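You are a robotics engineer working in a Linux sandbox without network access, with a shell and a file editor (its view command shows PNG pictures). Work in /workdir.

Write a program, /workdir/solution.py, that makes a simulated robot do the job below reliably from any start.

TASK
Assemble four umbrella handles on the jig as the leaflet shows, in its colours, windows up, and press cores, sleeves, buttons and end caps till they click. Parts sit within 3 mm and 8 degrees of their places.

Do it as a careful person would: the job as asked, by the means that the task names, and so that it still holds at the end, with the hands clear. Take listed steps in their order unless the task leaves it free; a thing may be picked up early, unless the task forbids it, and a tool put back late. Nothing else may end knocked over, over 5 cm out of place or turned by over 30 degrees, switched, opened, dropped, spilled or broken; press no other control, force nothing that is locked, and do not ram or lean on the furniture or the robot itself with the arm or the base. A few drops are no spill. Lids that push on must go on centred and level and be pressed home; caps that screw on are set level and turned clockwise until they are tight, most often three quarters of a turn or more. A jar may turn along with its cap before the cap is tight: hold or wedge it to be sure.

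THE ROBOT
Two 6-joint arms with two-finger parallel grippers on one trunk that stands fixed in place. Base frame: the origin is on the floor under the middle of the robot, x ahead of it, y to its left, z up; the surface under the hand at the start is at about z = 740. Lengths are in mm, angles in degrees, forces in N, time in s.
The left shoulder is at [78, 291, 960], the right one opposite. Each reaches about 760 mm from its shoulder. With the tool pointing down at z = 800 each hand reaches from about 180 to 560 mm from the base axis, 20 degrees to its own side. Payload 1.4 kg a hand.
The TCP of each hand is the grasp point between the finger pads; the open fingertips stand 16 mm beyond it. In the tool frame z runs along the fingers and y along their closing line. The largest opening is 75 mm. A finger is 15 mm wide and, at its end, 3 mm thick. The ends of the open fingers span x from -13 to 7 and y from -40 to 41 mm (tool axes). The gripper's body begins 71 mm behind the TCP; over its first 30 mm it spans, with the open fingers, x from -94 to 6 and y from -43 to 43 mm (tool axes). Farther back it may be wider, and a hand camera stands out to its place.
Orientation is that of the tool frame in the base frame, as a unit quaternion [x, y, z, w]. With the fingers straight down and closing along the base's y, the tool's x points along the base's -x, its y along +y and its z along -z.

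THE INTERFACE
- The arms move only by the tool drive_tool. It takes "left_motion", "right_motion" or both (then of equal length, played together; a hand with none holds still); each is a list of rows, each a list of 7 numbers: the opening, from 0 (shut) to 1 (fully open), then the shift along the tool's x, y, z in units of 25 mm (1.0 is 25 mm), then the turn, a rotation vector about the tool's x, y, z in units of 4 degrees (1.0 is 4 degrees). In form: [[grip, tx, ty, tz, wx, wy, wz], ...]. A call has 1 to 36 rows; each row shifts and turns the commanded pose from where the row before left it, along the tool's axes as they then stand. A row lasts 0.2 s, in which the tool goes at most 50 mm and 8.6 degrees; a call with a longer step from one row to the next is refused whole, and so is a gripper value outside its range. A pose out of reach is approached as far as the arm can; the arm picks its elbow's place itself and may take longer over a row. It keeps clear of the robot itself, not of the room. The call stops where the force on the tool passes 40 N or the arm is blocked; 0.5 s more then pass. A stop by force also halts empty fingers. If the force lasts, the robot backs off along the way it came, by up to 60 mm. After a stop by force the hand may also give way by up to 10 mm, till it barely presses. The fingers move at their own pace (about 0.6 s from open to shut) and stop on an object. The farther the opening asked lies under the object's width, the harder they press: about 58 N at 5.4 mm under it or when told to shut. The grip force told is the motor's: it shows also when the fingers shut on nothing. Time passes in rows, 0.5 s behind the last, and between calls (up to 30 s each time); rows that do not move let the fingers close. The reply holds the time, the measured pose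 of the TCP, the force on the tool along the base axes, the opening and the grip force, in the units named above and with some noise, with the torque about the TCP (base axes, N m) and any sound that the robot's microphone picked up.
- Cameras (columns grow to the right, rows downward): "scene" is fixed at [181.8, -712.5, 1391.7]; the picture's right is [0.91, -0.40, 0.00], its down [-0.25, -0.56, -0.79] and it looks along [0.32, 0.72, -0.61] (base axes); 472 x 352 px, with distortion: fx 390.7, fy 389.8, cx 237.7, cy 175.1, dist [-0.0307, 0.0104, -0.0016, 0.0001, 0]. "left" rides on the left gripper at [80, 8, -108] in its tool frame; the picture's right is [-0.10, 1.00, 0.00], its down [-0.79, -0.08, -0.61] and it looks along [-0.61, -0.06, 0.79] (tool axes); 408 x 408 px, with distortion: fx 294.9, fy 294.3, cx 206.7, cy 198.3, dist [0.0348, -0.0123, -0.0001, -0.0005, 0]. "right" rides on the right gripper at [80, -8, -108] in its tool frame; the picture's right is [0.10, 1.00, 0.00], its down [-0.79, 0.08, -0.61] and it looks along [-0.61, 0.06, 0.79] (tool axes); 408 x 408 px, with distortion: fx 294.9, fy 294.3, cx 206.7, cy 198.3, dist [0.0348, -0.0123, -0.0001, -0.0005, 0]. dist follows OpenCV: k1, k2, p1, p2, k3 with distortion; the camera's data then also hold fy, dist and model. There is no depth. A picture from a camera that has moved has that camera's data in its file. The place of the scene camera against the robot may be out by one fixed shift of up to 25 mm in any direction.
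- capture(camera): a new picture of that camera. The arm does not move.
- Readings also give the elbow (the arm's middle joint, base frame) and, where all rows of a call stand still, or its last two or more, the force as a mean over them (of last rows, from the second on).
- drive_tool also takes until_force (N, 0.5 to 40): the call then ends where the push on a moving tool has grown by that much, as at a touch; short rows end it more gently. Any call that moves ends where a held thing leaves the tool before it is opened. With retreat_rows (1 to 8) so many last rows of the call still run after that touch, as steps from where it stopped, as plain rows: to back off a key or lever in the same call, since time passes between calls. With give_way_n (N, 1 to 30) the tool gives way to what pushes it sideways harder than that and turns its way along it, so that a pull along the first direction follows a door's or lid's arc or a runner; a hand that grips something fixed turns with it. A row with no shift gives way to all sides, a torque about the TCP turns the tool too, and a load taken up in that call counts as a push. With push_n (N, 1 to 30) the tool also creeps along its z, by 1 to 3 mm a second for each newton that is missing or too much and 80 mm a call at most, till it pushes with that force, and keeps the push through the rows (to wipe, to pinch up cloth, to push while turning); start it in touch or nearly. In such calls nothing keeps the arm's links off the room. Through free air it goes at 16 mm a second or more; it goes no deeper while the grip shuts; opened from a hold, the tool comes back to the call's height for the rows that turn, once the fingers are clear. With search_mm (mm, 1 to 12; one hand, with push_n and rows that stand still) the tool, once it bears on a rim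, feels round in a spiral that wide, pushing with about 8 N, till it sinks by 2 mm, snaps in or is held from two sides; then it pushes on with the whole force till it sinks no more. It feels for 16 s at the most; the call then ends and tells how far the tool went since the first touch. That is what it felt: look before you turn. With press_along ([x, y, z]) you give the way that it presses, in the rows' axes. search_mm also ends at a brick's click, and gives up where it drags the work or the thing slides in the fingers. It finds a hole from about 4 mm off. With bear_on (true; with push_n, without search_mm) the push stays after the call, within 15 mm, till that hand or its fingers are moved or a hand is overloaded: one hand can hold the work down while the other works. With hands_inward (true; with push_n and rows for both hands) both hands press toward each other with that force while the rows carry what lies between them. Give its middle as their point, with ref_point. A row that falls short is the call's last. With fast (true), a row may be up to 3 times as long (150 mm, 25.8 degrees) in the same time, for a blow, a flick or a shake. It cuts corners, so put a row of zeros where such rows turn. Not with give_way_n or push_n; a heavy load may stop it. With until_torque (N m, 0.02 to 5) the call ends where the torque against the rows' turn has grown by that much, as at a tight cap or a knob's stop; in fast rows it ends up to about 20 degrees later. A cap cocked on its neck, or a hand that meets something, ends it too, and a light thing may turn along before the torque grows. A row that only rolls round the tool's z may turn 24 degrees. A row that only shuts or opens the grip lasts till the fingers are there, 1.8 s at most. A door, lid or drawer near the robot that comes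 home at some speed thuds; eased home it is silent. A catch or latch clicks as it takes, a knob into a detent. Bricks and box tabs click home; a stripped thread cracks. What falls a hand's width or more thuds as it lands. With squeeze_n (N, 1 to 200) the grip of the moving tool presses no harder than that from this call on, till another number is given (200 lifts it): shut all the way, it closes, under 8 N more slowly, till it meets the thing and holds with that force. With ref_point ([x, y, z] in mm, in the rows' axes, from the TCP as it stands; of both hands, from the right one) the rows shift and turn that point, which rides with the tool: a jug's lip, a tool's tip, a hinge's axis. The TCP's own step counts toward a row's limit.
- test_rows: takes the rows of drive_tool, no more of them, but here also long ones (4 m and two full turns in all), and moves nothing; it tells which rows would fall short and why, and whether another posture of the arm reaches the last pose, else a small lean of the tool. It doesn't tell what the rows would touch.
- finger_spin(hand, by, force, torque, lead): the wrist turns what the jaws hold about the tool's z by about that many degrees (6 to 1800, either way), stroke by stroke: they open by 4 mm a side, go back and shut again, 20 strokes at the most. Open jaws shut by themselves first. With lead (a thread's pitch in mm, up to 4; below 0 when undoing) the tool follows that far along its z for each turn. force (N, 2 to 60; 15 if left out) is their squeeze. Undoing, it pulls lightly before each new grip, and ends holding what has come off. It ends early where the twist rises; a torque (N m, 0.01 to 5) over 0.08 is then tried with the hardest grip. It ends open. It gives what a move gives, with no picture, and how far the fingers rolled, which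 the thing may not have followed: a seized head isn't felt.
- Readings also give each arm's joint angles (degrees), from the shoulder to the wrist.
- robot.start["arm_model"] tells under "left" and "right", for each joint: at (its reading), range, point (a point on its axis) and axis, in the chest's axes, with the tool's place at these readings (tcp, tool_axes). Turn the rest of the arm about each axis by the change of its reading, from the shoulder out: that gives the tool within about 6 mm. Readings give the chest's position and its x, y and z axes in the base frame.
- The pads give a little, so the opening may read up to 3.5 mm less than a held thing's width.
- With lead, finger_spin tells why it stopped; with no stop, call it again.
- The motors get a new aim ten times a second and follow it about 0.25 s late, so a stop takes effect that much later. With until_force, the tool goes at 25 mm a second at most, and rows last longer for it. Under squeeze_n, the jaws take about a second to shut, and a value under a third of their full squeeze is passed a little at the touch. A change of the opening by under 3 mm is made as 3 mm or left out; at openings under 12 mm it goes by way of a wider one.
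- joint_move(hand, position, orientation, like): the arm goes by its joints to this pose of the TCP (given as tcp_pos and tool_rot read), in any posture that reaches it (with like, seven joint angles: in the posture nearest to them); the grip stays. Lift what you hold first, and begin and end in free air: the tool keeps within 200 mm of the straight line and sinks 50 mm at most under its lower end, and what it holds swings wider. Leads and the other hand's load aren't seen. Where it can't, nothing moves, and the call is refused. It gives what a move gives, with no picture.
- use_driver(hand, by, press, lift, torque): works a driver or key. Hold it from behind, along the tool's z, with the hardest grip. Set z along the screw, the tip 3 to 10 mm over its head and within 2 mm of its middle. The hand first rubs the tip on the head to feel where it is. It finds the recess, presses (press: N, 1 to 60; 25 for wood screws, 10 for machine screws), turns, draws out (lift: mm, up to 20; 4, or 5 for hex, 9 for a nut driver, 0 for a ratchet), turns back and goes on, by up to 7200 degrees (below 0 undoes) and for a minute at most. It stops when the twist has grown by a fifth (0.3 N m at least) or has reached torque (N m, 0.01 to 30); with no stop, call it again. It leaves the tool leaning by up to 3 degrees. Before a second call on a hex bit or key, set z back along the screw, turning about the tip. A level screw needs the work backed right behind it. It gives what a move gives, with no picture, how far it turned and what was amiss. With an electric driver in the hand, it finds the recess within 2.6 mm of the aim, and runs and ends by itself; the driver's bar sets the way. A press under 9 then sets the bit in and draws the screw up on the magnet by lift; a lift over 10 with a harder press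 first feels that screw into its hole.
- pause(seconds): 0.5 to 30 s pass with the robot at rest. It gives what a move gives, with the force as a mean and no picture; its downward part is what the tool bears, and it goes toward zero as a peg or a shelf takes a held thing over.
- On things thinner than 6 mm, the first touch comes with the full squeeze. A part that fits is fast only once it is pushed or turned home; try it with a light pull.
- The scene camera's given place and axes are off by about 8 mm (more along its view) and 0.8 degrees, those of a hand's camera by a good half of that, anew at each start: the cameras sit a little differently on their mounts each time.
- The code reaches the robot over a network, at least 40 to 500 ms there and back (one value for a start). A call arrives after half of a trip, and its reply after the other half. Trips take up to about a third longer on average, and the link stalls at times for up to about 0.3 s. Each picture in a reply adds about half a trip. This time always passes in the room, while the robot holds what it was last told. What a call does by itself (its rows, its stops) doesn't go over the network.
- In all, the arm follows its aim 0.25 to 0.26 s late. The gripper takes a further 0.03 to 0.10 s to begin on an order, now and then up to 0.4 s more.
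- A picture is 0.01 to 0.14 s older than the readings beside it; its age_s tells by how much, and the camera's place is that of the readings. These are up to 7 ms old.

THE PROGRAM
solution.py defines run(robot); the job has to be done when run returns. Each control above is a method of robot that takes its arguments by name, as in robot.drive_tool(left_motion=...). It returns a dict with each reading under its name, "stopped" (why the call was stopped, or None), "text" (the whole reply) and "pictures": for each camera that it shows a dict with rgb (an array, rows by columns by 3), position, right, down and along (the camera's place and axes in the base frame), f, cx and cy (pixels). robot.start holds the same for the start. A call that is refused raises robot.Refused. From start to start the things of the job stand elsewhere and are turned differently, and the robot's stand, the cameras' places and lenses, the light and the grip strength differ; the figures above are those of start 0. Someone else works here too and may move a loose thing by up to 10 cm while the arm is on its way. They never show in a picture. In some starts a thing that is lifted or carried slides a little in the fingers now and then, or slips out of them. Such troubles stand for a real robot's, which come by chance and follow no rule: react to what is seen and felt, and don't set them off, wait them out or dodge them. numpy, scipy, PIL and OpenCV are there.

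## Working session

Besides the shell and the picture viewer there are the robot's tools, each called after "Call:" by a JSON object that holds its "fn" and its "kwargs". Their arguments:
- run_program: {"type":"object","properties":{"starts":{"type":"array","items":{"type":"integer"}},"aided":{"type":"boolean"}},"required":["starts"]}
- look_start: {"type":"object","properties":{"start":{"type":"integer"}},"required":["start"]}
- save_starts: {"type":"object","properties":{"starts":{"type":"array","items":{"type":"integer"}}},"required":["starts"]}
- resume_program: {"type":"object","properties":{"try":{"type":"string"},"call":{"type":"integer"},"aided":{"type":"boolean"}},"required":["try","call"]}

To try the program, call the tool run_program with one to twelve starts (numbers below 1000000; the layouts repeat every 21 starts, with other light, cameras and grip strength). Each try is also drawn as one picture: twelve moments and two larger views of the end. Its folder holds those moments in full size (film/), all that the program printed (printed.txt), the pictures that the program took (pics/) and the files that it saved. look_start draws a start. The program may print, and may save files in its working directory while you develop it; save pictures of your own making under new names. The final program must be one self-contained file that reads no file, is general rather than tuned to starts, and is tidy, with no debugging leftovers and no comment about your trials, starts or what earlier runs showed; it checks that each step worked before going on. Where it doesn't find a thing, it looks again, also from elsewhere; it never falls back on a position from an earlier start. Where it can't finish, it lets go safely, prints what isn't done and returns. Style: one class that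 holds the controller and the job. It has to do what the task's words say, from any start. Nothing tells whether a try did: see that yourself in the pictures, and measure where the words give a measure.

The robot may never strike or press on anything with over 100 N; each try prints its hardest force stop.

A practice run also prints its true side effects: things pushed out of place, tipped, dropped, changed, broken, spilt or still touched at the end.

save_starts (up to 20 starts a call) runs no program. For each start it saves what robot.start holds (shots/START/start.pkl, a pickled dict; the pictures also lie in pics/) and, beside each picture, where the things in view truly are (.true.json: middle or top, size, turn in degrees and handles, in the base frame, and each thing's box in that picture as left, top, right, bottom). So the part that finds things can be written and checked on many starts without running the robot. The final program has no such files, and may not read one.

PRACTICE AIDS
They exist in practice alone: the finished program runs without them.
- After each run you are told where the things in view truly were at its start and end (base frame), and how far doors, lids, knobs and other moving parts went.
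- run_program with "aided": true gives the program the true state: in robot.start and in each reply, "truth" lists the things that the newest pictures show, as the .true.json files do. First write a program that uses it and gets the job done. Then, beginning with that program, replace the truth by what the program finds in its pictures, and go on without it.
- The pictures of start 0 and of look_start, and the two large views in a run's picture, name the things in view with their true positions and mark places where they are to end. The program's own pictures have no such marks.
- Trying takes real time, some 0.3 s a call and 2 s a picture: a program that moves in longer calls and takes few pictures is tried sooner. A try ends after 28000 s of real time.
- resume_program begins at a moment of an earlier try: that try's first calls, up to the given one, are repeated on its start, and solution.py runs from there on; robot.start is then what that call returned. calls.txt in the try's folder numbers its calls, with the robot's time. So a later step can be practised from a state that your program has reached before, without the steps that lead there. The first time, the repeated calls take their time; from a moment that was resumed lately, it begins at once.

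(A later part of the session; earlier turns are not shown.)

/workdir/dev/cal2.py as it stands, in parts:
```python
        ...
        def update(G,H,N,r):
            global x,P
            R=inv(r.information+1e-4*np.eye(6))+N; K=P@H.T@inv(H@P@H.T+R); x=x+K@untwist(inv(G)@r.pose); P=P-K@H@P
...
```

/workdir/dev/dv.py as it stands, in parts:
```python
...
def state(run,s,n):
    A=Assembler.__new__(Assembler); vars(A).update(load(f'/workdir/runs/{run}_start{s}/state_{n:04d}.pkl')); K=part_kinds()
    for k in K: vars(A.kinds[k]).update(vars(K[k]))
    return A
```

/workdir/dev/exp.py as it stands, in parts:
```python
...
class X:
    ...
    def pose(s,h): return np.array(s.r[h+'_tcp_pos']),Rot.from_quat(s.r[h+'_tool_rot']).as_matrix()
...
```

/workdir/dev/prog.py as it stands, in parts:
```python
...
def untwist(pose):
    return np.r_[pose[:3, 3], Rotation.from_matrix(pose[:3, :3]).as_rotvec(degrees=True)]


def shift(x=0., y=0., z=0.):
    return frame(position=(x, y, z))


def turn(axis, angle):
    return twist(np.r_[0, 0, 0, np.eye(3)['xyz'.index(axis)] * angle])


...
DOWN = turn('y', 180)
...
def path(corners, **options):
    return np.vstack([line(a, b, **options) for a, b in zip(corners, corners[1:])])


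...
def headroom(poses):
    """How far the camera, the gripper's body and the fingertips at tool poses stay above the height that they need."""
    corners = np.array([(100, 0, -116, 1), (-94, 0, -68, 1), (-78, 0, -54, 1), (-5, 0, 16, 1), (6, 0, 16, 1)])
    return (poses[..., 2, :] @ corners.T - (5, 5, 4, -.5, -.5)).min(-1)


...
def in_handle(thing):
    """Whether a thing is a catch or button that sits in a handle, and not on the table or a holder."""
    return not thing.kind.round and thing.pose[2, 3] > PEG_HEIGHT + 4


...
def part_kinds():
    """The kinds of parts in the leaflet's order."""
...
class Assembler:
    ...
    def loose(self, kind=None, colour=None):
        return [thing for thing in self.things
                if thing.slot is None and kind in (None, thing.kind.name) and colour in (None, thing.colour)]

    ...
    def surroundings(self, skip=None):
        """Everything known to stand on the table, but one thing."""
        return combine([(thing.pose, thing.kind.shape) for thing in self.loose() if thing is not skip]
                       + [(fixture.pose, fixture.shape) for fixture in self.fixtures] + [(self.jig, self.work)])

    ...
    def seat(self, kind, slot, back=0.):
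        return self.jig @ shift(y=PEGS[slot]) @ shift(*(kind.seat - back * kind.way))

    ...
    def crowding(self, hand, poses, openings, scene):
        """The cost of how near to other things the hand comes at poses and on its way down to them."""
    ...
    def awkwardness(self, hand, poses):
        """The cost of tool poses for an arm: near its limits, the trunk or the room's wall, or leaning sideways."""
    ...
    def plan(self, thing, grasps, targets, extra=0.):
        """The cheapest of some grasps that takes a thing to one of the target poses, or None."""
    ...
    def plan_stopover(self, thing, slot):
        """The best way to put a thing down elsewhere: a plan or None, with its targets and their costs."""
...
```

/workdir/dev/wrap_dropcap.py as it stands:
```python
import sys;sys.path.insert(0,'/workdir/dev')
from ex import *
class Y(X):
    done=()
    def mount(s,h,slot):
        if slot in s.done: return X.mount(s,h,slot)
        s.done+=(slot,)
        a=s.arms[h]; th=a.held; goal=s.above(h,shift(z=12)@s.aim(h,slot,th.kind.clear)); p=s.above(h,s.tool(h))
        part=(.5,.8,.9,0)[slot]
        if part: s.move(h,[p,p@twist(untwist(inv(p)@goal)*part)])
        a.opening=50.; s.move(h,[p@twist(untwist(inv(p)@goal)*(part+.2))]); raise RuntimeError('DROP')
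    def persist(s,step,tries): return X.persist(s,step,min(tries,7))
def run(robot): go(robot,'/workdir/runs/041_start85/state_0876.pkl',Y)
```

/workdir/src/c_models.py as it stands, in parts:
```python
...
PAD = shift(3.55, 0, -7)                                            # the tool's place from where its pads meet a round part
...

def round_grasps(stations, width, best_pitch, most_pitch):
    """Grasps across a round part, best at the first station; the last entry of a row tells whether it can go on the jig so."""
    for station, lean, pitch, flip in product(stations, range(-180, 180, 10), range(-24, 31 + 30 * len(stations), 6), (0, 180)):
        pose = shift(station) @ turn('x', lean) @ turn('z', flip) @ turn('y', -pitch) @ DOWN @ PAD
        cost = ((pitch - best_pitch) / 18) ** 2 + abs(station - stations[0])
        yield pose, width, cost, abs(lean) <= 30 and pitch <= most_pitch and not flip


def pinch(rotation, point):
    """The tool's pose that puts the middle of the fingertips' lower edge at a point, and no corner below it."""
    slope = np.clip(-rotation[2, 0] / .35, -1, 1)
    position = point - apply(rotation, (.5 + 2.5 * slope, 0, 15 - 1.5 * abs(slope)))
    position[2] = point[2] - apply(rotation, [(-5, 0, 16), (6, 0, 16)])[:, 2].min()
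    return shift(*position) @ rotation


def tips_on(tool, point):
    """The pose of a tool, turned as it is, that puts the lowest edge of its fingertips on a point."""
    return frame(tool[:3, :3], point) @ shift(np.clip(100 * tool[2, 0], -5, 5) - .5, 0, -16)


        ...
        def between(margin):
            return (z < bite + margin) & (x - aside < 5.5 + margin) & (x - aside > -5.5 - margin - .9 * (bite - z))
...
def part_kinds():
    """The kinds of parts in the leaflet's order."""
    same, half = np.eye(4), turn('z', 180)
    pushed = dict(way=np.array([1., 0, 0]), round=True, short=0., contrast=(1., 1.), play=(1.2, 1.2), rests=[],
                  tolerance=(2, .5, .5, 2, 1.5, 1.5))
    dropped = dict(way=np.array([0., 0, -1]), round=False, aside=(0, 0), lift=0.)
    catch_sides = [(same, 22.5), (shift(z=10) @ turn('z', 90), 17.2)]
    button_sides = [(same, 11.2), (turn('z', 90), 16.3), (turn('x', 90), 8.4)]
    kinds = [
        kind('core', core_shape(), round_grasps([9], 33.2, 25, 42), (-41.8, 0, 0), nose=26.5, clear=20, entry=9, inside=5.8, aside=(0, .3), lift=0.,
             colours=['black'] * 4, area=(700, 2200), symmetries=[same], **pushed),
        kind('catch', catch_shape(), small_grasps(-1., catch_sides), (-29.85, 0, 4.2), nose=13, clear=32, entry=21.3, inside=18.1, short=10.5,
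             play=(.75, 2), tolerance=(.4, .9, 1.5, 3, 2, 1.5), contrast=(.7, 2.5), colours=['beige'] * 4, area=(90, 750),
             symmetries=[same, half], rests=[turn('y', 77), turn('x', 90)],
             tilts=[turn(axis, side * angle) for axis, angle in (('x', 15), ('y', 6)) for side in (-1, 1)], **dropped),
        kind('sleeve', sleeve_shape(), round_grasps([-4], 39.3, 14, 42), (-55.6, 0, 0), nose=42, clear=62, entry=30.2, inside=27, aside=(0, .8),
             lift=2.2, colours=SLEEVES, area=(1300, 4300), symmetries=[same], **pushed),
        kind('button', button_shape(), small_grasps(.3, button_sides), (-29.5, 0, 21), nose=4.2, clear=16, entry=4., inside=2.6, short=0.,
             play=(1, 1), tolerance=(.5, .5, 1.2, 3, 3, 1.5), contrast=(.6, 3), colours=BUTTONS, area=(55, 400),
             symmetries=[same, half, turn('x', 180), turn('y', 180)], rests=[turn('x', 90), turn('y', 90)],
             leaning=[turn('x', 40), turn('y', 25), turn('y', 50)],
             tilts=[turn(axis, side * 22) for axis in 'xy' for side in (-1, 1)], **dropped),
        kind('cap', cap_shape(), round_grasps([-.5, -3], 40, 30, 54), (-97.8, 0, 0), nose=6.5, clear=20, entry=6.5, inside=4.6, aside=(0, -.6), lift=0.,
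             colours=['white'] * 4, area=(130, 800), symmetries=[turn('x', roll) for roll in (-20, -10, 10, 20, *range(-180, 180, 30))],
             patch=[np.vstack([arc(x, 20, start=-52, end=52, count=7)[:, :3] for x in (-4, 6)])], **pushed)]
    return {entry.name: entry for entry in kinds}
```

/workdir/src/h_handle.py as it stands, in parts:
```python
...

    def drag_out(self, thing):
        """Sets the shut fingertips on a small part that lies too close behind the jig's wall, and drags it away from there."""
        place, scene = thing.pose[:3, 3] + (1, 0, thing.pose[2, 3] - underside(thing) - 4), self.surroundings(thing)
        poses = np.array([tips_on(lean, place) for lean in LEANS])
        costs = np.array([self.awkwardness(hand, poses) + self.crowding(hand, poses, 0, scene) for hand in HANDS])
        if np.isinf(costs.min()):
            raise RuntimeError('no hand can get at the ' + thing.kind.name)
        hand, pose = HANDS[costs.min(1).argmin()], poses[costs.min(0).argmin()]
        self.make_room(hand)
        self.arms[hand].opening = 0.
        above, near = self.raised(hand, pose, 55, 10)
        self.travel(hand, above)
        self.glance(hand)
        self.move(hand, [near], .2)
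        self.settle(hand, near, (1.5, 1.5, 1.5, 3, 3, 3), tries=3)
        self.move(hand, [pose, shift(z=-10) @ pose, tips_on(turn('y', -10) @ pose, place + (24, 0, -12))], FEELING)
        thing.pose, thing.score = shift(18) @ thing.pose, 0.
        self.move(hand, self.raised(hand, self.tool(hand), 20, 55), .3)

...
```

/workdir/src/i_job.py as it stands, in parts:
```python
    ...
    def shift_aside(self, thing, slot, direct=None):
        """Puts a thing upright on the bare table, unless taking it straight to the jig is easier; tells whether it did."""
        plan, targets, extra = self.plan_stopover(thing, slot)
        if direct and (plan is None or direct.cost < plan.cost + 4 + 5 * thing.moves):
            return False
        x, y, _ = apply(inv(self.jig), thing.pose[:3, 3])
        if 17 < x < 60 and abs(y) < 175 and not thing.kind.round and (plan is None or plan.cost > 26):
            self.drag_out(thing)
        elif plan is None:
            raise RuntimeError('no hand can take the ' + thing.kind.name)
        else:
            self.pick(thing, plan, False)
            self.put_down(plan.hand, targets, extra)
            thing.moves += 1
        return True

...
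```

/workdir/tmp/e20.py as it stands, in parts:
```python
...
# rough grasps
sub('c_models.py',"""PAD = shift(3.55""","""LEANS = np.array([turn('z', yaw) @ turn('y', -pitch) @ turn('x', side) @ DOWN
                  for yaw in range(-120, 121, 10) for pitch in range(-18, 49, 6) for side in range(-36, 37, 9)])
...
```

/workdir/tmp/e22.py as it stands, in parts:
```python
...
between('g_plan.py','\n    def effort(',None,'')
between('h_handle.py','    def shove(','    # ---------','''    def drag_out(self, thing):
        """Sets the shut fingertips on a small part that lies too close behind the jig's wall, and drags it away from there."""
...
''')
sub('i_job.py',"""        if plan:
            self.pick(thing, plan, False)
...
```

```bash
cd /workdir && ls runs | tail -2; cat tmp/lg.sh; grep -v -E "jig\[|settle|locate|REPLY|slide|nudge" runs/045_start85/out.txt | cut -c1-210 | head -150
```

```text
044_start0
045_start85
#!/bin/bash
# run start from to [exclude regex]
awk -v a=$3 -v b=$4 '/^==/{n=($3=="call"?$4:$5)} n>=a&&n<b' /workdir/runs/$1_start$2/out.txt | grep -v -E "${5:-jig\[|^      }" | sed -E 's/ +/ /g; s/ t [0-9]+ cpu.*//; s/\| true [a-z ]*/T/' | cut -c1-170
== cap 0  call 876 t 0 cpu 1 MB 91
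  inspect[876+5] white cap (530 495 770) yaw -5 tilt 1 s0.84 -> (532 497 770) yaw -5 tilt 0 s0.82 | true end cap (531 498 770) yaw -152.0 tilt 90
  pick[881] left cost 1.0 w 40.0 open 54.0 [ -8.1   0.    2.    0.  -48.    0. ] tool [ -2. -48.  -5.]
   grip[893] gap 39.0 Q 0.68 [-1.23  0.03  0.2   0.   -0.98  0.55] 
Trying again: DROP
   in fit_part < persist call 895
== cap 0  call 898 t 1493 cpu 7 MB 136
  inspect[898+4] white cap (520 373 770) yaw -7 tilt 2 s0.73 -> (519 373 770) yaw -6 tilt 2 s0.86 | true end cap (520 375 770) yaw -152.0 tilt 90
  pick[902] left cost 1.0 w 40.0 open 54.0 [ -8.1   0.    2.    0.  -48.    0. ] tool [ -2. -46.  -6.]
   grip[913] gap 39.0 Q 0.58 [ 0.49 -0.12 -1.45 -0.   -0.25  0.26] 
  mount[913]
   grip[915] gap 39.0 Q 0.64 [ 0.12 -0.14 -1.51 -0.   -0.24 -0.13] 
   grip[918] gap 39.0 Q 0.64 [ 0.94 -0.13 -1.51 -0.   -0.41 -0.03] 
   grip[920] gap 39.0 Q 0.56 [ 0.53  0.09 -1.44  0.   -0.54  0.13] 
   grip[923] gap 39.0 Q 0.64 [ 0.25  0.21 -1.5   0.   -0.22  0.29] 
  entered[928] [ 0.  -0.5]
  press[935] True at [18.  0. -0.] of 24.7 [1.41 0.45 0.98]
  MOUNTED cap 0 clicks 13
== cap 1  call 938 t 1559 cpu 17 MB 166
  inspect[938+4] white cap (512 304 770) yaw -16 tilt 3 s0.79 -> (513 312 770) yaw -6 tilt 0 s0.74 | true end cap (514 313 770) yaw 119.0 tilt 90
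  pick[942] left cost 0.5 w 40.0 open 54.0 [ -7.5  -0.6   3.5   9.7 -35.9  -3.1] tool [ -2. -36.  -6.]
   grip[956] gap 39.0 Q 0.81 [ 0.29  0.46 -2.1   0.    0.02 -0.16] 
Trying again: DROP
   in fit_part < persist call 958
== cap 1  call 961 t 1602 cpu 25 MB 166
  inspect[961+4] white cap (524 433 770) yaw -6 tilt 3 s0.85 -> (525 435 770) yaw -3 tilt 5 s0.82 | true end cap (526 436 770) yaw 110.0 tilt 90
  pick[965] left cost 0.4 w 40.0 open 54.0 [ -7.5  -0.6   3.5   9.7 -35.9  -3.1] tool [ -1. -31.  -3.]
   grip[977] gap 39.0 Q 0.83 [ 1.07  0.18 -0.79 -0.   -0.5  -0.16] 
  mount[977]
   grip[979] gap 39.0 Q 0.84 [ 1.03  0.19 -0.77 -0.   -0.58  0.04] 
   grip[982] gap 39.0 Q 0.85 [ 0.83  0.21 -0.69  0.   -0.68  0.05] 
   grip[984] gap 39.0 Q 0.89 [ 0.59  0.22 -0.58 -0.   -0.94 -0.03] 
   grip[987] gap 39.0 Q 0.85 [ 0.79  0.22 -0.68 -0.   -0.69  0.03] 
  entered[989] [ 0.  -0.5]
  press[997] True at [18. -0.  0.] of 24.3 [ 1.46 -0.19  0.41]
  MOUNTED cap 1 clicks 14
== cap 2  call 1000 t 1666 cpu 34 MB 166
  inspect[1000+4] white cap (442 319 750) yaw -2 tilt 0 s0.82 -> (434 371 746) yaw -36 tilt 92 s0.72 | true end cap (434 371 747) yaw -178.0 tilt 180
  stage? white cap (434 371 746) yaw -36 tilt 92 s0.72 direct None
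Trying again: no hand can take the cap
   in shift_aside < fit_part < persist call 1004
== cap 2  call 1006 t 1685 cpu 42 MB 166
  inspect[1006+8] white cap (407 156 750) yaw -0 tilt 0 s0.74 -> (426 206 757) yaw 2 tilt 114 s0.81 | true end cap (427 206 753) yaw -179.0 tilt 156
  stage? white cap (426 206 757) yaw 2 tilt 114 s0.81 direct None
Trying again: no hand can take the cap
   in shift_aside < fit_part < persist call 1014
== cap 2  call 1016 t 1719 cpu 57 MB 173
  inspect[1016+4] white cap (426 206 757) yaw 2 tilt 114 s0.81 -> (425 206 757) yaw 0 tilt 114 s0.81 | true end cap (427 206 753) yaw -179.0 tilt 156
  stage? white cap (425 206 757) yaw 0 tilt 114 s0.81 direct None
Trying again: no hand can take the cap
   in shift_aside < fit_part < persist call 1020
== cap 2  call 1022 t 1743 cpu 68 MB 173
  inspect[1022+4] white cap (425 206 757) yaw 0 tilt 114 s0.81 -> (426 206 755) yaw -0 tilt 115 s0.83 | true end cap (427 206 753) yaw -179.0 tilt 156
  stage? white cap (426 206 755) yaw -0 tilt 115 s0.83 direct None
Trying again: no hand can take the cap
   in shift_aside < fit_part < persist call 1026
== cap 2  call 1028 t 1768 cpu 79 MB 173
  inspect[1028+4] white cap (426 206 755) yaw -0 tilt 115 s0.83 -> (427 206 752) yaw 6 tilt 116 s0.81 | true end cap (427 206 753) yaw -179.0 tilt 156
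  stage? white cap (427 206 752) yaw 6 tilt 116 s0.81 direct None
Trying again: no hand can take the cap
   in shift_aside < fit_part < persist call 1032
== cap 2  call 1034 t 1792 cpu 89 MB 181
  inspect[1034+4] white cap (427 206 752) yaw 6 tilt 116 s0.81 -> (427 206 752) yaw 3 tilt 116 s0.81 | true end cap (427 206 753) yaw -179.0 tilt 156
  stage? white cap (427 206 752) yaw 3 tilt 116 s0.81 direct None
Trying again: no hand can take the cap
   in shift_aside < fit_part < persist call 1038
== cap 2  call 1040 t 1816 cpu 99 MB 181
  inspect[1040+4] white cap (427 206 752) yaw 3 tilt 116 s0.81 -> (425 207 757) yaw -1 tilt 115 s0.84 | true end cap (427 206 753) yaw -179.0 tilt 156
  stage? white cap (425 207 757) yaw -1 tilt 115 s0.84 direct None
Trying again: no hand can take the cap
   in shift_aside < fit_part < persist call 1044
== cap 3  call 1046 t 1838 cpu 109 MB 181
  inspect[1046+4] white cap (425 207 757) yaw -1 tilt 115 s0.84 -> (427 206 753) yaw 5 tilt 116 s0.84 | true end cap (427 206 753) yaw -179.0 tilt 156
  stage? white cap (427 206 753) yaw 5 tilt 116 s0.84 direct None
Trying again: no hand can take the cap
   in shift_aside < fit_part < persist call 1050
== cap 3  call 1052 t 1859 cpu 119 MB 181
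  inspect[1052+4] white cap (427 206 753) yaw 5 tilt 116 s0.84 -> (427 206 753) yaw 4 tilt 115 s0.84 | true end cap (427 206 753) yaw -179.0 tilt 156
  stage? white cap (427 206 753) yaw 4 tilt 115 s0.84 direct None
Trying again: no hand can take the cap
   in shift_aside < fit_part < persist call 1056
== cap 3  call 1058 t 1881 cpu 129 MB 181
  inspect[1058+4] white cap (427 206 753) yaw 4 tilt 115 s0.84 -> (426 206 755) yaw -10 tilt 112 s0.82 | true end cap (427 206 753) yaw -179.0 tilt 156
  stage? white cap (426 206 755) yaw -10 tilt 112 s0.82 direct None
Trying again: no hand can take the cap
   in shift_aside < fit_part < persist call 1062
== cap 3  call 1064 t 1902 cpu 140 MB 181
  inspect[1064+4] white cap (426 206 755) yaw -10 tilt 112 s0.82 -> (427 206 753) yaw 3 tilt 115 s0.82 | true end cap (427 206 753) yaw -179.0 tilt 156
  stage? white cap (427 206 753) yaw 3 tilt 115 s0.82 direct None
Trying again: no hand can take the cap
   in shift_aside < fit_part < persist call 1068
== cap 3  call 1070 t 1924 cpu 150 MB 181
  inspect[1070+4] white cap (427 206 753) yaw 3 tilt 115 s0.82 -> (427 206 752) yaw 5 tilt 116 s0.82 | true end cap (427 206 753) yaw -179.0 tilt 156
  stage? white cap (427 206 752) yaw 5 tilt 116 s0.82 direct None
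Trying again: no hand can take the cap
   in shift_aside < fit_part < persist call 1074
== cap 3  call 1076 t 1947 cpu 160 MB 181
  inspect[1076+4] white cap (427 206 752) yaw 5 tilt 116 s0.82 -> (426 206 753) yaw 0 tilt 115 s0.82 | true end cap (427 206 753) yaw -179.0 tilt 156
  stage? white cap (426 206 753) yaw 0 tilt 115 s0.82 direct None
Trying again: no hand can take the cap
   in shift_aside < fit_part < persist call 1080
== cap 3  call 1082 t 1967 cpu 169 MB 181
  inspect[1082+4] white cap (426 206 753) yaw 0 tilt 115 s0.82 -> (427 206 753) yaw 3 tilt 115 s0.70 | true end cap (427 206 753) yaw -179.0 tilt 156
  stage? white cap (427 206 753) yaw 3 tilt 115 s0.70 direct None
Trying again: no hand can take the cap
   in shift_aside < fit_part < persist call 1086
Not done: cap of handle 3, cap of handle 4
== end  call 1089 t 1991 cpu 179 MB 181
drag left [ 0.   -0.    0.    0.    0.    0.    0.01 -0.11 -0.18  0.16 -0.03  0.01]
drag right [-0.01  0.14 -0.05  0.04 -0.04 -0.01 -0.06 -0.12  0.03 -0.04  0.08 -0.03]
```

```bash
cd /workdir && cat tmp/v1.py; cat > tmp/c4.py <<'EOF'
from v1 import *
A=state('045',85,1016)
K=part_kinds()
for k in K: A.kinds[k].__dict__.update(K[k].__dict__)
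for th in A.loose('cap'):
  for fl in (0,180):
    th.pose=th.pose@turn('z',fl)
    print(th.pose.round(2)[:3,[0,3]].T)
    kind=th.kind; g=kind.grasps; scene=A.surroundings(th)
    poses=th.pose@g.poses
    print(' headroom ok',(headroom(poses)>=TABLE).sum(),'of',len(poses))
    for h in HANDS:
        c=A.awkwardness(h,poses); ok=np.isfinite(c); print(' ',h,ok.sum(),(c+g.costs).min())
        if ok.any():
            cr=A.crowding(h,poses[ok],48,scene); print('   crowd',np.isfinite(cr).sum(),(cr+c[ok]+g.costs[ok]).min())
    t=time.time(); p=A.plan(th,kind.fitting,A.seat(kind,2)[None]); print(' direct',p and (p.cost,p.hand,untwist(p.grasp@DOWN).round()),'%.0fs'%(time.time()-t))
    t=time.time(); p=A.plan_stopover(th,2)[0]; print(' stop',p and (p.cost,p.hand,untwist(p.grasp@DOWN).round()),'%.0fs'%(time.time()-t))
EOF
python tmp/c4.py
```

```text
import sys;sys.path.insert(0,'/workdir/dev')
from dv import *
def view(f):
    d=load(f); v=prepare(d['pic'],d['table']); v.pose=d['pose']; v.blockers=finger_shape(d['gap']).planes@d['camera']; return d,v
if __name__=='__main__':
    out,s,cols,size=sys.argv[1],float(sys.argv[2]),int(sys.argv[3]),int(sys.argv[4]); ims=[]
    for pat in sys.argv[5:]:
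        for f in sorted(glob.glob(pat)):
            d,v=view(f); c=project(v.lens,apply(inv(d['camera']),(0,0,12)))
            ims.append(label(draw(v,[],s,crop=c,size=size),f.split('/')[1][4:]+' '+f.split('/')[-1][4:-4]))
    cv2.imwrite(out,grid(ims,cols))
[[  0.04  -0.03   1.  ]
 [433.64 370.56 745.62]]
 headroom ok 0 of 2880
  left 0 inf
  right 0 inf
 direct None 1s
 stop None 2s
[[ -0.04   0.03  -1.  ]
 [433.64 370.56 745.62]]
 headroom ok 246 of 2880
  left 137 3.5030767603481783
   crowd 109 6.375832576674439
  right 0 inf
 direct (np.float64(6.711705562445957), 'left', array([-11.,   0.,   2.,  -9., -48.,   4.])) 1s
 stop (np.float64(6.988598947267314), 'left', array([-11.,   0.,   2.,  -9., -48.,   4.])) 4s
[[  0.41   0.01   0.91]
 [425.55 206.02 756.51]]
 headroom ok 614 of 2880
  left 184 0.9021259754879933
   crowd 0 inf
  right 20 7.135240737248385
   crowd 0 inf
 direct None 1s
 stop None 5s
[[ -0.41  -0.01  -0.91]
 [425.55 206.02 756.51]]
 headroom ok 641 of 2880
  left 189 0.9068180092019723
   crowd 0 inf
  right 23 5.459984697110856
   crowd 0 inf
 direct None 1s
 stop None 5s
```

```bash
cd /workdir && grep -l -E "left the|slipped|no longer" runs/0[2-4]*/out.txt | while read f; do grep -n -B6 -A3 -m1 -E "left the|slipped|no longer" $f | grep -E "REPLY|in |pick|mount|Trying" | cut -c1-170 | sed "s|^|$(echo $f | cut -d/ -f2) |"; done | head -90
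```

```text
022_start0 1083-  pick[2589] left cost 0.9 w 11.2 open 25.2 [ -0.8   0.   16.5   0.  -10.    0. ] tool [  1.  -9. -10.]
022_start0 1087-   settle 1.38 in 6
022_start0 1088:   [2603] REPLY stopped in row 7 (left hand): the held thing left the tool; the commanded pose is now the measured one
022_start0 1089-Trying again: the arm met something on its way
022_start0 1090-   in move < pick < fit_part < persist call 2603
025_start28 950-  pick[1744] left cost 6.3 w 18.7 open 32.7 [ 1.2  1.7 13.8 -4.   5.5 42.9] tool [-1.  6. 10.]
025_start28 954-   settle 1.01 in 6
025_start28 956:   [1760] REPLY stopped in row 17 (left hand): the held thing left the tool; the commanded pose is now the measured one
025_start28 957-Trying again: the arm met something on its way
025_start28 958-   in steer < move < travel < put_down < shift_aside < fit_part < persist call 1760
025_start40 1088-   settle 0.56 in 1
025_start40 1090-  mount[1842]
025_start40 1091:   [1843] REPLY stopped in row 15 (left hand): the held thing left the tool; the commanded pose is now the measured one
025_start40 1092-Trying again: the arm met something on its way
025_start40 1093-   in steer < move < travel < mount < fit_part < persist call 1843
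025_start40 1094-   [1844] REPLY stopped in row 1 (left hand): the held thing left the tool; the commanded pose is now the measured one
027_start46 630-   settle 0.54 in 1 
027_start46 635:   [885] REPLY stopped in row 1 (left hand): the held thing left the tool; the commanded pose is now the measured one
027_start46 636-Trying again: the arm met something on its way
027_start46 637-   in step < settle < enter < mount < fit_part < persist call 885
028_start78 63-   settle 0.89 in 3 
028_start78 65-   settle 0.73 in 0 
028_start78 66:   [121] REPLY stopped in row 3 (left hand): the held thing left the tool; the commanded pose is now the measured one
028_start78 67-Trying again: the arm met something on its way
028_start78 68-   in steer < move < put_down < shift_aside < clear_jig < persist call 121
032_start109 321-   settle 0.53 in 1 
032_start109 322:   [444] REPLY stopped in row 7 (left hand): the held thing left the tool; the commanded pose is now the measured one
032_start109 323-Trying again: the arm met something on its way
032_start109 324-   in steer < move < pick < fit_part < persist call 444
032_start71 65-   settle 0.59 in 1 
032_start71 67:   [120] REPLY stopped in row 1 (left hand): the held thing left the tool; the commanded pose is now the measured one
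032_start71 68-Trying again: the arm met something on its way
032_start71 69-   in steer < move < put_down < shift_aside < clear_jig < persist call 120
032_start93 1096-   settle 0.50 in 1 
032_start93 1099-Trying again: the button does not go in
032_start93 1100-   in enter < mount < fit_part < persist call 1558
032_start93 1101:   [1561] REPLY stopped in row 14 (left hand): the held thing left the tool; the commanded pose is now the measured one
032_start93 1102-   in enter < mount < fit_part < persist call 1561
```

```bash
cd /workdir && for f in runs/0[1-4]*/out.txt; do awk -v F=$(echo $f | cut -d/ -f2) '/^==/{step=$2" "$3} /inspect/{ins=$2" "$3} /left the tool/{print F, step, "|", ins, $1} /SLID/{print F, "   slid", step, $1}' $f; done | awk '{k=$1" "$2" "$3" "$4; if(k!=p) print; p=k}' | head -70; ls -d runs/0[2-4]* | wc -l
```

```text
016_start3 core 3 |  [50]
020_start1    slid catch 2 grip
020_start11    slid catch 2 grip
021_start18    slid button 2 grip
021_start2    slid button 2 grip
021_start4    slid button 2 grip
022_start0    slid button 0 grip[1548]
022_start0 button 1 | white button [2603]
022_start0    slid button 1 grip[2776]
022_start0    slid button 2 grip[3332]
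022_start14    slid clear call grip[99]
022_start14    slid sleeve 0 grip[711]
022_start14    slid button 2 grip[1918]
022_start2    slid button 3 grip[1274]
022_start5    slid button 1 grip[963]
022_start5    slid button 2 grip[1490]
022_start5    slid button 3 grip[2113]
024_start0    slid button 0 grip[554]
024_start14    slid clear call grip[95]
024_start14    slid button 0 grip[255]
025_start27    slid sleeve 1 grip[761]
025_start27    slid button 1 grip[993]
025_start27    slid button 3 grip[1374]
025_start28    slid core 0 grip[217]
025_start28 button 1 | white button [1760]
025_start28    slid button 1 grip[1953]
025_start29    slid clear call grip[174]
025_start31    slid button 1 grip[1285]
025_start31    slid button 2 grip[2171]
025_start37    slid clear call grip[219]
025_start37    slid button 1 grip[1001]
025_start38    slid button 3 grip[1585]
025_start40 sleeve 3 | teal sleeve [1843]
025_start40    slid sleeve 3 grip[1937]
025_start40    slid button 1 grip[2122]
025_start43    slid clear call grip[782]
025_start43    slid sleeve 3 grip[1067]
027_start45    slid clear call grip[140]
027_start46 button 0 | red button [885]
027_start46    slid button 2 grip[1077]
027_start48    slid button 1 grip[765]
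027_start49    slid button 0 grip[661]
027_start50    slid button 1 grip[1013]
027_start51    slid button 1 grip[827]
027_start56    slid core 2 grip[200]
027_start56    slid button 2 grip[958]
027_start57    slid catch 1 grip[868]
027_start59    slid button 0 grip[742]
027_start59    slid cap 3 grip[1143]
027_start60    slid core 3 grip[380]
027_start60    slid button 1 grip[1154]
028_start63    slid button 1 grip[899]
028_start63    slid button 2 grip[1009]
028_start63    slid button 3 grip[1324]
028_start64    slid button 1 grip[727]
028_start65    slid button 1 grip[757]
028_start65    slid button 3 grip[878]
028_start67    slid catch 0 grip[288]
028_start67    slid button 3 grip[1102]
028_start68    slid cap 0 grip[1010]
028_start72    slid button 2 grip[1068]
028_start72    slid button 3 grip[1117]
028_start76    slid button 3 grip[999]
028_start77    slid button 3 grip[1094]
028_start78 clear call | black button [121]
028_start78    slid button 3 grip[1111]
028_start79    slid button 2 grip[889]
028_start81    slid clear call grip[120]
032_start109 sleeve 0 | black sleeve [444]
032_start109    slid sleeve 3 grip[598]
115
```

```bash
cd /workdir && cat > tmp/e61.py <<'EOF'
import sys; sys.path.insert(0,'tmp'); from ed1 import *
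between('c_models.py',"def round_grasps(","def pinch(",'''def round_grasps(stations, width, best_pitch, most_pitch):
    """Grasps across a round part, best at the first station; the last entry of a row tells whether it can go on the jig so."""
    for station, lean, pitch, flip in product(stations, range(-180, 180, 10), range(-24, most_pitch + 19, 6), (0, 180)):
        pose = shift(station) @ turn('x', lean) @ turn('z', flip) @ turn('y', -pitch) @ DOWN @ PAD
        cost = ((pitch - best_pitch) / 18) ** 2 + abs(station - stations[0])
        yield pose, width, cost, abs(lean) <= 30 and pitch <= most_pitch and station <= stations[0] and not flip


''')
sub('c_models.py',"round_grasps([-.5, -3], 40","round_grasps([-.5, -3, 3.5], 40")
sub('h_handle.py','''    def drag_out(self, thing):
        """Sets the shut fingertips on a small part that lies too close behind the jig's wall, and drags it away from there."""''','''    def drag_out(self, thing, length):
        """Sets the shut fingertips on a low part that lies too close to the jig's wall or handles, and drags it along x."""''')
sub('h_handle.py',"tips_on(turn('y', -10) @ pose, place + (24, 0, -12))]","tips_on(turn('y', -10 * (length > 0)) @ pose, place + (length, 0, -12))]")
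sub('h_handle.py',"shift(18) @ thing.pose, 0.","shift(.75 * length) @ thing.pose, 0.")
sub('i_job.py','''        if 17 < x < 60 and abs(y) < 175 and not thing.kind.round and (plan is None or plan.cost > 26):
            self.drag_out(thing)''','''        if -135 < x < 60 and abs(y) < 175 and not thing.kind.keyed and (plan is None or x > 17 and plan.cost > 26):
            self.drag_out(thing, 24 if x > 8 else -45)''')
EOF
python tmp/e61.py && python build.py && python tmp/c4.py
```

```text
[[  0.04  -0.03   1.  ]
 [433.64 370.56 745.62]]
 headroom ok 160 of 3672
  left 75 5.003076760348178
   crowd 47 7.038777528694467
  right 0 inf
 direct None 1s
 stop (np.float64(7.641885371913076), 'left', array([  11.,   -0.,    2.,  -71.,   14., -160.])) 4s
[[ -0.04   0.03  -1.  ]
 [433.64 370.56 745.62]]
 headroom ok 160 of 3672
  left 75 3.5030767603481783
   crowd 47 6.375832576674439
  right 0 inf
 direct (np.float64(6.711705562445957), 'left', array([-11.,   0.,   2.,  -9., -48.,   4.])) 1s
 stop (np.float64(6.988598947267314), 'left', array([-11.,   0.,   2.,  -9., -48.,   4.])) 3s
[[  0.41   0.01   0.91]
 [425.55 206.02 756.51]]
 headroom ok 616 of 3672
  left 207 0.9021259754879933
   crowd 0 inf
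  right 32 7.135240737248385
   crowd 0 inf
 direct None 1s
 stop None 5s
[[ -0.41  -0.01  -0.91]
 [425.55 206.02 756.51]]
 headroom ok 619 of 3672
  left 209 0.9068180092019723
   crowd 0 inf
  right 33 5.459984697110856
   crowd 0 inf
 direct None 1s
 stop None 5s
```

```bash
cd /workdir && cat > tmp/e62.py <<'EOF'
import sys; sys.path.insert(0,'tmp'); from ed1 import *
sub('i_job.py','''        if -135 < x < 60 and abs(y) < 175 and not thing.kind.keyed and (plan is None or x > 17 and plan.cost > 26):''','''        cramped = -135 < x < 60 and abs(y) < 175 and not thing.kind.keyed and not in_handle(thing)
        if cramped and (plan is None or x > 17 and plan.cost > 26):''')
EOF
python tmp/e62.py && python build.py && sed -i 's/min(tries,7)/min(tries,9)/' solution.py dev/wrap_dropcap.py
```

```text
(no output)
```

Call:
{"fn": "resume_program", "kwargs": {"try": "041_start85", "call": 876, "aided": true}}

```text
start 85: the program ran to its end; ended at 2483 s after 439 calls; force stops 4, the hardest at 56 N; side effects: none; picture: runs/046_start85/film.png
truly, at the start (base frame, mm): beige catch middle [588.0, -144.0, 753.0], turned 40.0 degrees; beige catch middle [533.0, -87.0, 753.0], turned 83.0 degrees; beige catch middle [398.0, -38.0, 753.0], turned -128.0 degrees; beige catch middle [402.0, 122.0, 753.0], turned -38.0 degrees; sprung core middle [360.0, -104.0, 767.0], turned -179.0 degrees; sprung core middle [361.0, -166.0, 767.0], turned -179.0 degrees; sprung core middle [362.0, -228.0, 767.0], turned -179.0 degrees; sprung core middle [363.0, -290.0, 767.0], turned -179.0 degrees; black grip sleeve middle [365.0, 267.0, 770.0], turned -178.0 degrees; blue grip sleeve middle [361.0, 391.0, 770.0], turned -178.0 degrees; pink grip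 sleeve middle [363.0, 329.0, 770.0], turned -178.0 degrees; teal grip sleeve middle [367.0, 205.0, 770.0], turned -178.0 degrees; red button middle [581.0, 18.0, 744.0], turned 13.0 degrees; white button middle [296.0, -248.0, 744.0], turned 32.0 degrees; yellow button middle [571.0, -297.0, 744.0], turned 143.0 degrees; end cap middle [520.0, 375.0, 770.0], turned -152.0 degrees
truly, at the end (base frame, mm): blue grip sleeve middle [468.0, 160.0, 782.0], turned 110.0 degrees; teal grip sleeve middle [468.0, 0.0, 782.0], turned 101.0 degrees; end cap middle [425.0, 160.0, 782.0], turned -90.0 degrees; end cap middle [313.0, 112.0, 747.0], turned -159.0 degrees; sleeve holder middle [369.0, 297.0, 747.0], turned -87.0 degrees; core holder middle [362.0, -197.0, 750.0], turned -89.0 degrees; ring holder middle [470.0, -190.0, 751.0], turned -90.0 degrees
```

```bash
cd /workdir && bash tmp/lg.sh 046 85 990 3000 "jig\[|settle|locate|slide|nudge|grip\[" | head -90
```

```text
== cap 2 call 994
 inspect[994+4] white cap (444 319 750) yaw -2 tilt 0 s0.83 -> (446 372 745) yaw -41 tilt 92 s0.72 T(446 372 747) yaw 179.0 tilt 180
 stage? white cap (446 372 745) yaw -41 tilt 92 s0.72 direct None
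 pick[998] left cost 7.5 w 40.0 open 54.0 [ 11.1 -0. 2. 73.2 -0. 164.4] tool [-41. 25. 114.]
Trying again: the fingers do not get round the cap
 in pick < shift_aside < fit_part < persist call 1011
== cap 2 call 1013
 inspect[1013+5] white cap (404 158 750) yaw -0 tilt 1 s0.75 -> (428 218 752) yaw 1 tilt 114 s0.63 T(428 218 752) yaw 114.0 tilt 157
 stage? white cap (428 218 752) yaw 1 tilt 114 s0.63 direct None
 STAGED white cap (394 218 752) yaw 1 tilt 114 s0.00 call 1024
== cap 2 call 1024
 inspect[1024+4] white cap (394 218 752) yaw 1 tilt 114 s0.00 -> (413 200 757) yaw 8 tilt 103 s0.76 T(413 200 758) yaw 58.0 tilt 167
 stage? white cap (413 200 757) yaw 8 tilt 103 s0.76 direct None
 pick[1028] left cost 26.2 w 40.0 open 54.0 [-3.4 0. 7.8 0. 24. 0. ] tool [ -1. -53. 2.]
 [1033] REPLY stopped in row 5 (left hand): the force on the tool passed its limit at 56 N (the readings are from after the stop); the commanded pose is now the measured 
Trying again: the arm met something on its way
 in steer < move < pick < shift_aside < fit_part < persist call 1033
== cap 2 call 1035
 inspect[1035+6] white cap (414 200 758) yaw 2 tilt 77 s0.76 -> (413 200 757) yaw -2 tilt 102 s0.89 T(413 200 758) yaw 58.0 tilt 167
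 stage? white cap (413 200 757) yaw -2 tilt 102 s0.89 direct None
 pick[1041] left cost 31.3 w 40.0 open 54.0 [-0.9 0. 7.8 0. 24. 0. ] tool [ 0. -54. -0.]
 [1046] REPLY stopped in row 5 (left hand): the force on the tool passed its limit at 53 N (the readings are from after the stop); the commanded pose is now the measured 
Trying again: the arm met something on its way
 in steer < move < pick < shift_aside < fit_part < persist call 1046
== cap 2 call 1048
 inspect[1048+6] white cap (414 200 757) yaw 1 tilt 77 s0.89 -> (413 200 757) yaw 2 tilt 102 s0.90 T(413 200 758) yaw 58.0 tilt 167
 stage? white cap (413 200 757) yaw 2 tilt 102 s0.90 direct None
 pick[1054] left cost 49.6 w 40.0 open 48.0 [ 3.1 0. 7.8 0. 24. 0. ] tool [ -0. -54. 0.]
 [1059] REPLY stopped in row 5 (left hand): the force on the tool passed its limit at 54 N (the readings are from after the stop); the commanded pose is now the measured 
Trying again: the arm met something on its way
 in steer < move < pick < shift_aside < fit_part < persist call 1059
== cap 2 call 1061
 inspect[1061+6] white cap (414 200 758) yaw 1 tilt 77 s0.90 -> (413 200 757) yaw 3 tilt 102 s0.90 T(413 200 758) yaw 58.0 tilt 167
 stage? white cap (413 200 757) yaw 3 tilt 102 s0.90 direct None
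 pick[1067] left cost 45.9 w 40.0 open 54.0 [-0.9 0. 7.8 0. 24. 0. ] tool [ -1. -54. 0.]
 [1072] REPLY stopped in row 5 (left hand): the force on the tool passed its limit at 56 N (the readings are from after the stop); the commanded pose is now the measured 
Trying again: the arm met something on its way
 in steer < move < pick < shift_aside < fit_part < persist call 1072
== cap 2 call 1074
 inspect[1074+6] white cap (414 200 758) yaw 0 tilt 77 s0.90 -> (413 200 757) yaw -0 tilt 102 s0.89 T(413 200 758) yaw 58.0 tilt 167
 stage? white cap (413 200 757) yaw -0 tilt 102 s0.89 direct None
 STAGED white cap (379 200 757) yaw -0 tilt 102 s0.00 call 1086
== cap 2 call 1086
 inspect[1086+4] white cap (379 200 757) yaw -0 tilt 102 s0.00 -> (384 197 759) yaw 93 tilt 90 s0.88 T(383 197 760) yaw 58.0 tilt 169
 stage? white cap (384 197 759) yaw 93 tilt 90 s0.88 direct None
 pick[1090] left cost 0.8 w 40.0 open 54.0 [ 6.8 -0. 2.8 64.5 -0. 168. ] tool [ 43. 19. -111.]
 STAGED white cap (331 143 759) yaw 90 tilt 0 s0.88 call 1113
== cap 2 call 1113
 inspect[1113+4] white cap (331 143 759) yaw 90 tilt 0 s0.88 -> (338 145 759) yaw 91 tilt 1 s0.88 T(338 146 760) yaw -180.0 tilt 90
 pick[1117] right cost 0.0 w 40.0 open 54.0 [ -7.1 0. 4.3 0. -30. 0. ] tool [ 24. -23. 88.]
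Trying again: DROP
 in fit_part < persist call 1135
== cap 3 call 1138
 inspect[1138+5] white cap (410 76 750) yaw -8 tilt 1 s0.88 -> (329 66 747) yaw 19 tilt 92 s0.78 T(329 66 747) yaw 27.0 tilt 180
 stage? white cap (329 66 747) yaw 19 tilt 92 s0.78 direct None
 pick[1143] left cost 5.7 w 40.0 open 54.0 [ 11.1 -0. 2. 73.2 -0. 164.4] tool [ 51. 14. -142.]
Trying again: the fingers do not get round the cap
 in pick < shift_aside < fit_part < persist call 1155
== cap 3 call 1157
 inspect[1157+5] white cap (329 66 746) yaw -43 tilt 90 s0.78 -> (329 67 747) yaw 178 tilt 89 s0.81 T(329 66 747) yaw 27.0 tilt 180
 stage? white cap (329 67 747) yaw 178 tilt 89 s0.81 direct None
 pick[1162] right cost 6.8 w 40.0 open 54.0 [ 11.2 -0. 1.2 81.7 -0. 160.4] tool [-48. 12. 143.]
 [1167] REPLY right hand out of reach, approached as far as the arm can: row 3 (row 3: the arm would meet the robot's body; short by 5.0 mm and 0.0 degrees)
Trying again: the arm met something on its way
 in steer < move < pick < shift_aside < fit_part < persist call 1167
== cap 3 call 1169
 inspect[1169+9] white cap (329 67 747) yaw -106 tilt 90 s0.81 -> (329 66 746) yaw 95 tilt 90 s0.93 T(329 66 747) yaw 27.0 tilt 180
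 stage? white cap (329 66 746) yaw 95 tilt 90 s0.93 direct None
 pick[1178] left cost 6.8 w 40.0 open 54.0 [ 11.1 -0.4 2. -71.3 14. -160.2] tool [ 40. 28. -104.]
Trying again: the fingers do not get round the cap
 in pick < shift_aside < fit_part < persist call 1191
== cap 3 call 1193
 inspect[1193+5] white cap (328 66 746) yaw -84 tilt 91 s0.93 -> (329 67 746) yaw -6 tilt 92 s0.79 T(329 66 747) yaw 27.0 tilt 180
 stage? white cap (329 67 746) yaw -6 tilt 92 s0.79 direct None
 pick[1198] right cost 8.7 w 40.0 open 54.0 [ 11.1 0.4 2. 71.3 14. 160.2] tool [-58. 5. 160.]
 [1201] REPLY right hand out of reach, approached as far as the arm can: row 3 (row 3: the arm would meet the robot's body; short by 4.0 mm and 0.0 degrees)
Trying again: the arm met something on its way
 in steer < move < pick < shift_aside < fit_part < persist call 1201
== cap 3 call 1203
 inspect[1203+6] white cap (328 67 746) yaw 23 tilt 88 s0.79 -> (329 66 747) yaw 52 tilt 91 s0.77 T(329 66 747) yaw 27.0 tilt 180
 stage? white cap (329 66 747) yaw 52 tilt 91 s0.77 direct None
 pick[1209] left cost 7.5 w 40.0 open 54.0 [ 11.2 0.2 1.2 79.4 13.6 155.9] tool [-25. 32. 77.]
 STAGED white cap (280 -50 759) yaw 75 tilt 1 s0.77 call 1231
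== cap 3 call 1231
 inspect[1231+4] white cap (280 -50 759) yaw 75 tilt 1 s0.77 -> (270 -79 747) yaw 12 tilt 91 s0.84 T(270 -79 747) yaw -161.0 tilt 180
 stage? white cap (270 -79 747) yaw 12 tilt 91 s0.84 direct None
 pick[1235] right cost 7.0 w 40.0 open 54.0 [ 11.2 -0. 1.2 81.7 -0. 160.4] tool [-28. 29. 87.]
 STAGED white cap (304 86 757) yaw -120 tilt 0 s0.84 call 1254
== cap 3 call 1254
 inspect[1254+5] white cap (304 86 757) yaw -120 tilt 0 s0.84 -> (302 86 758) yaw -121 tilt 0 s0.84 T(304 88 760) yaw 148.0 tilt 90
```

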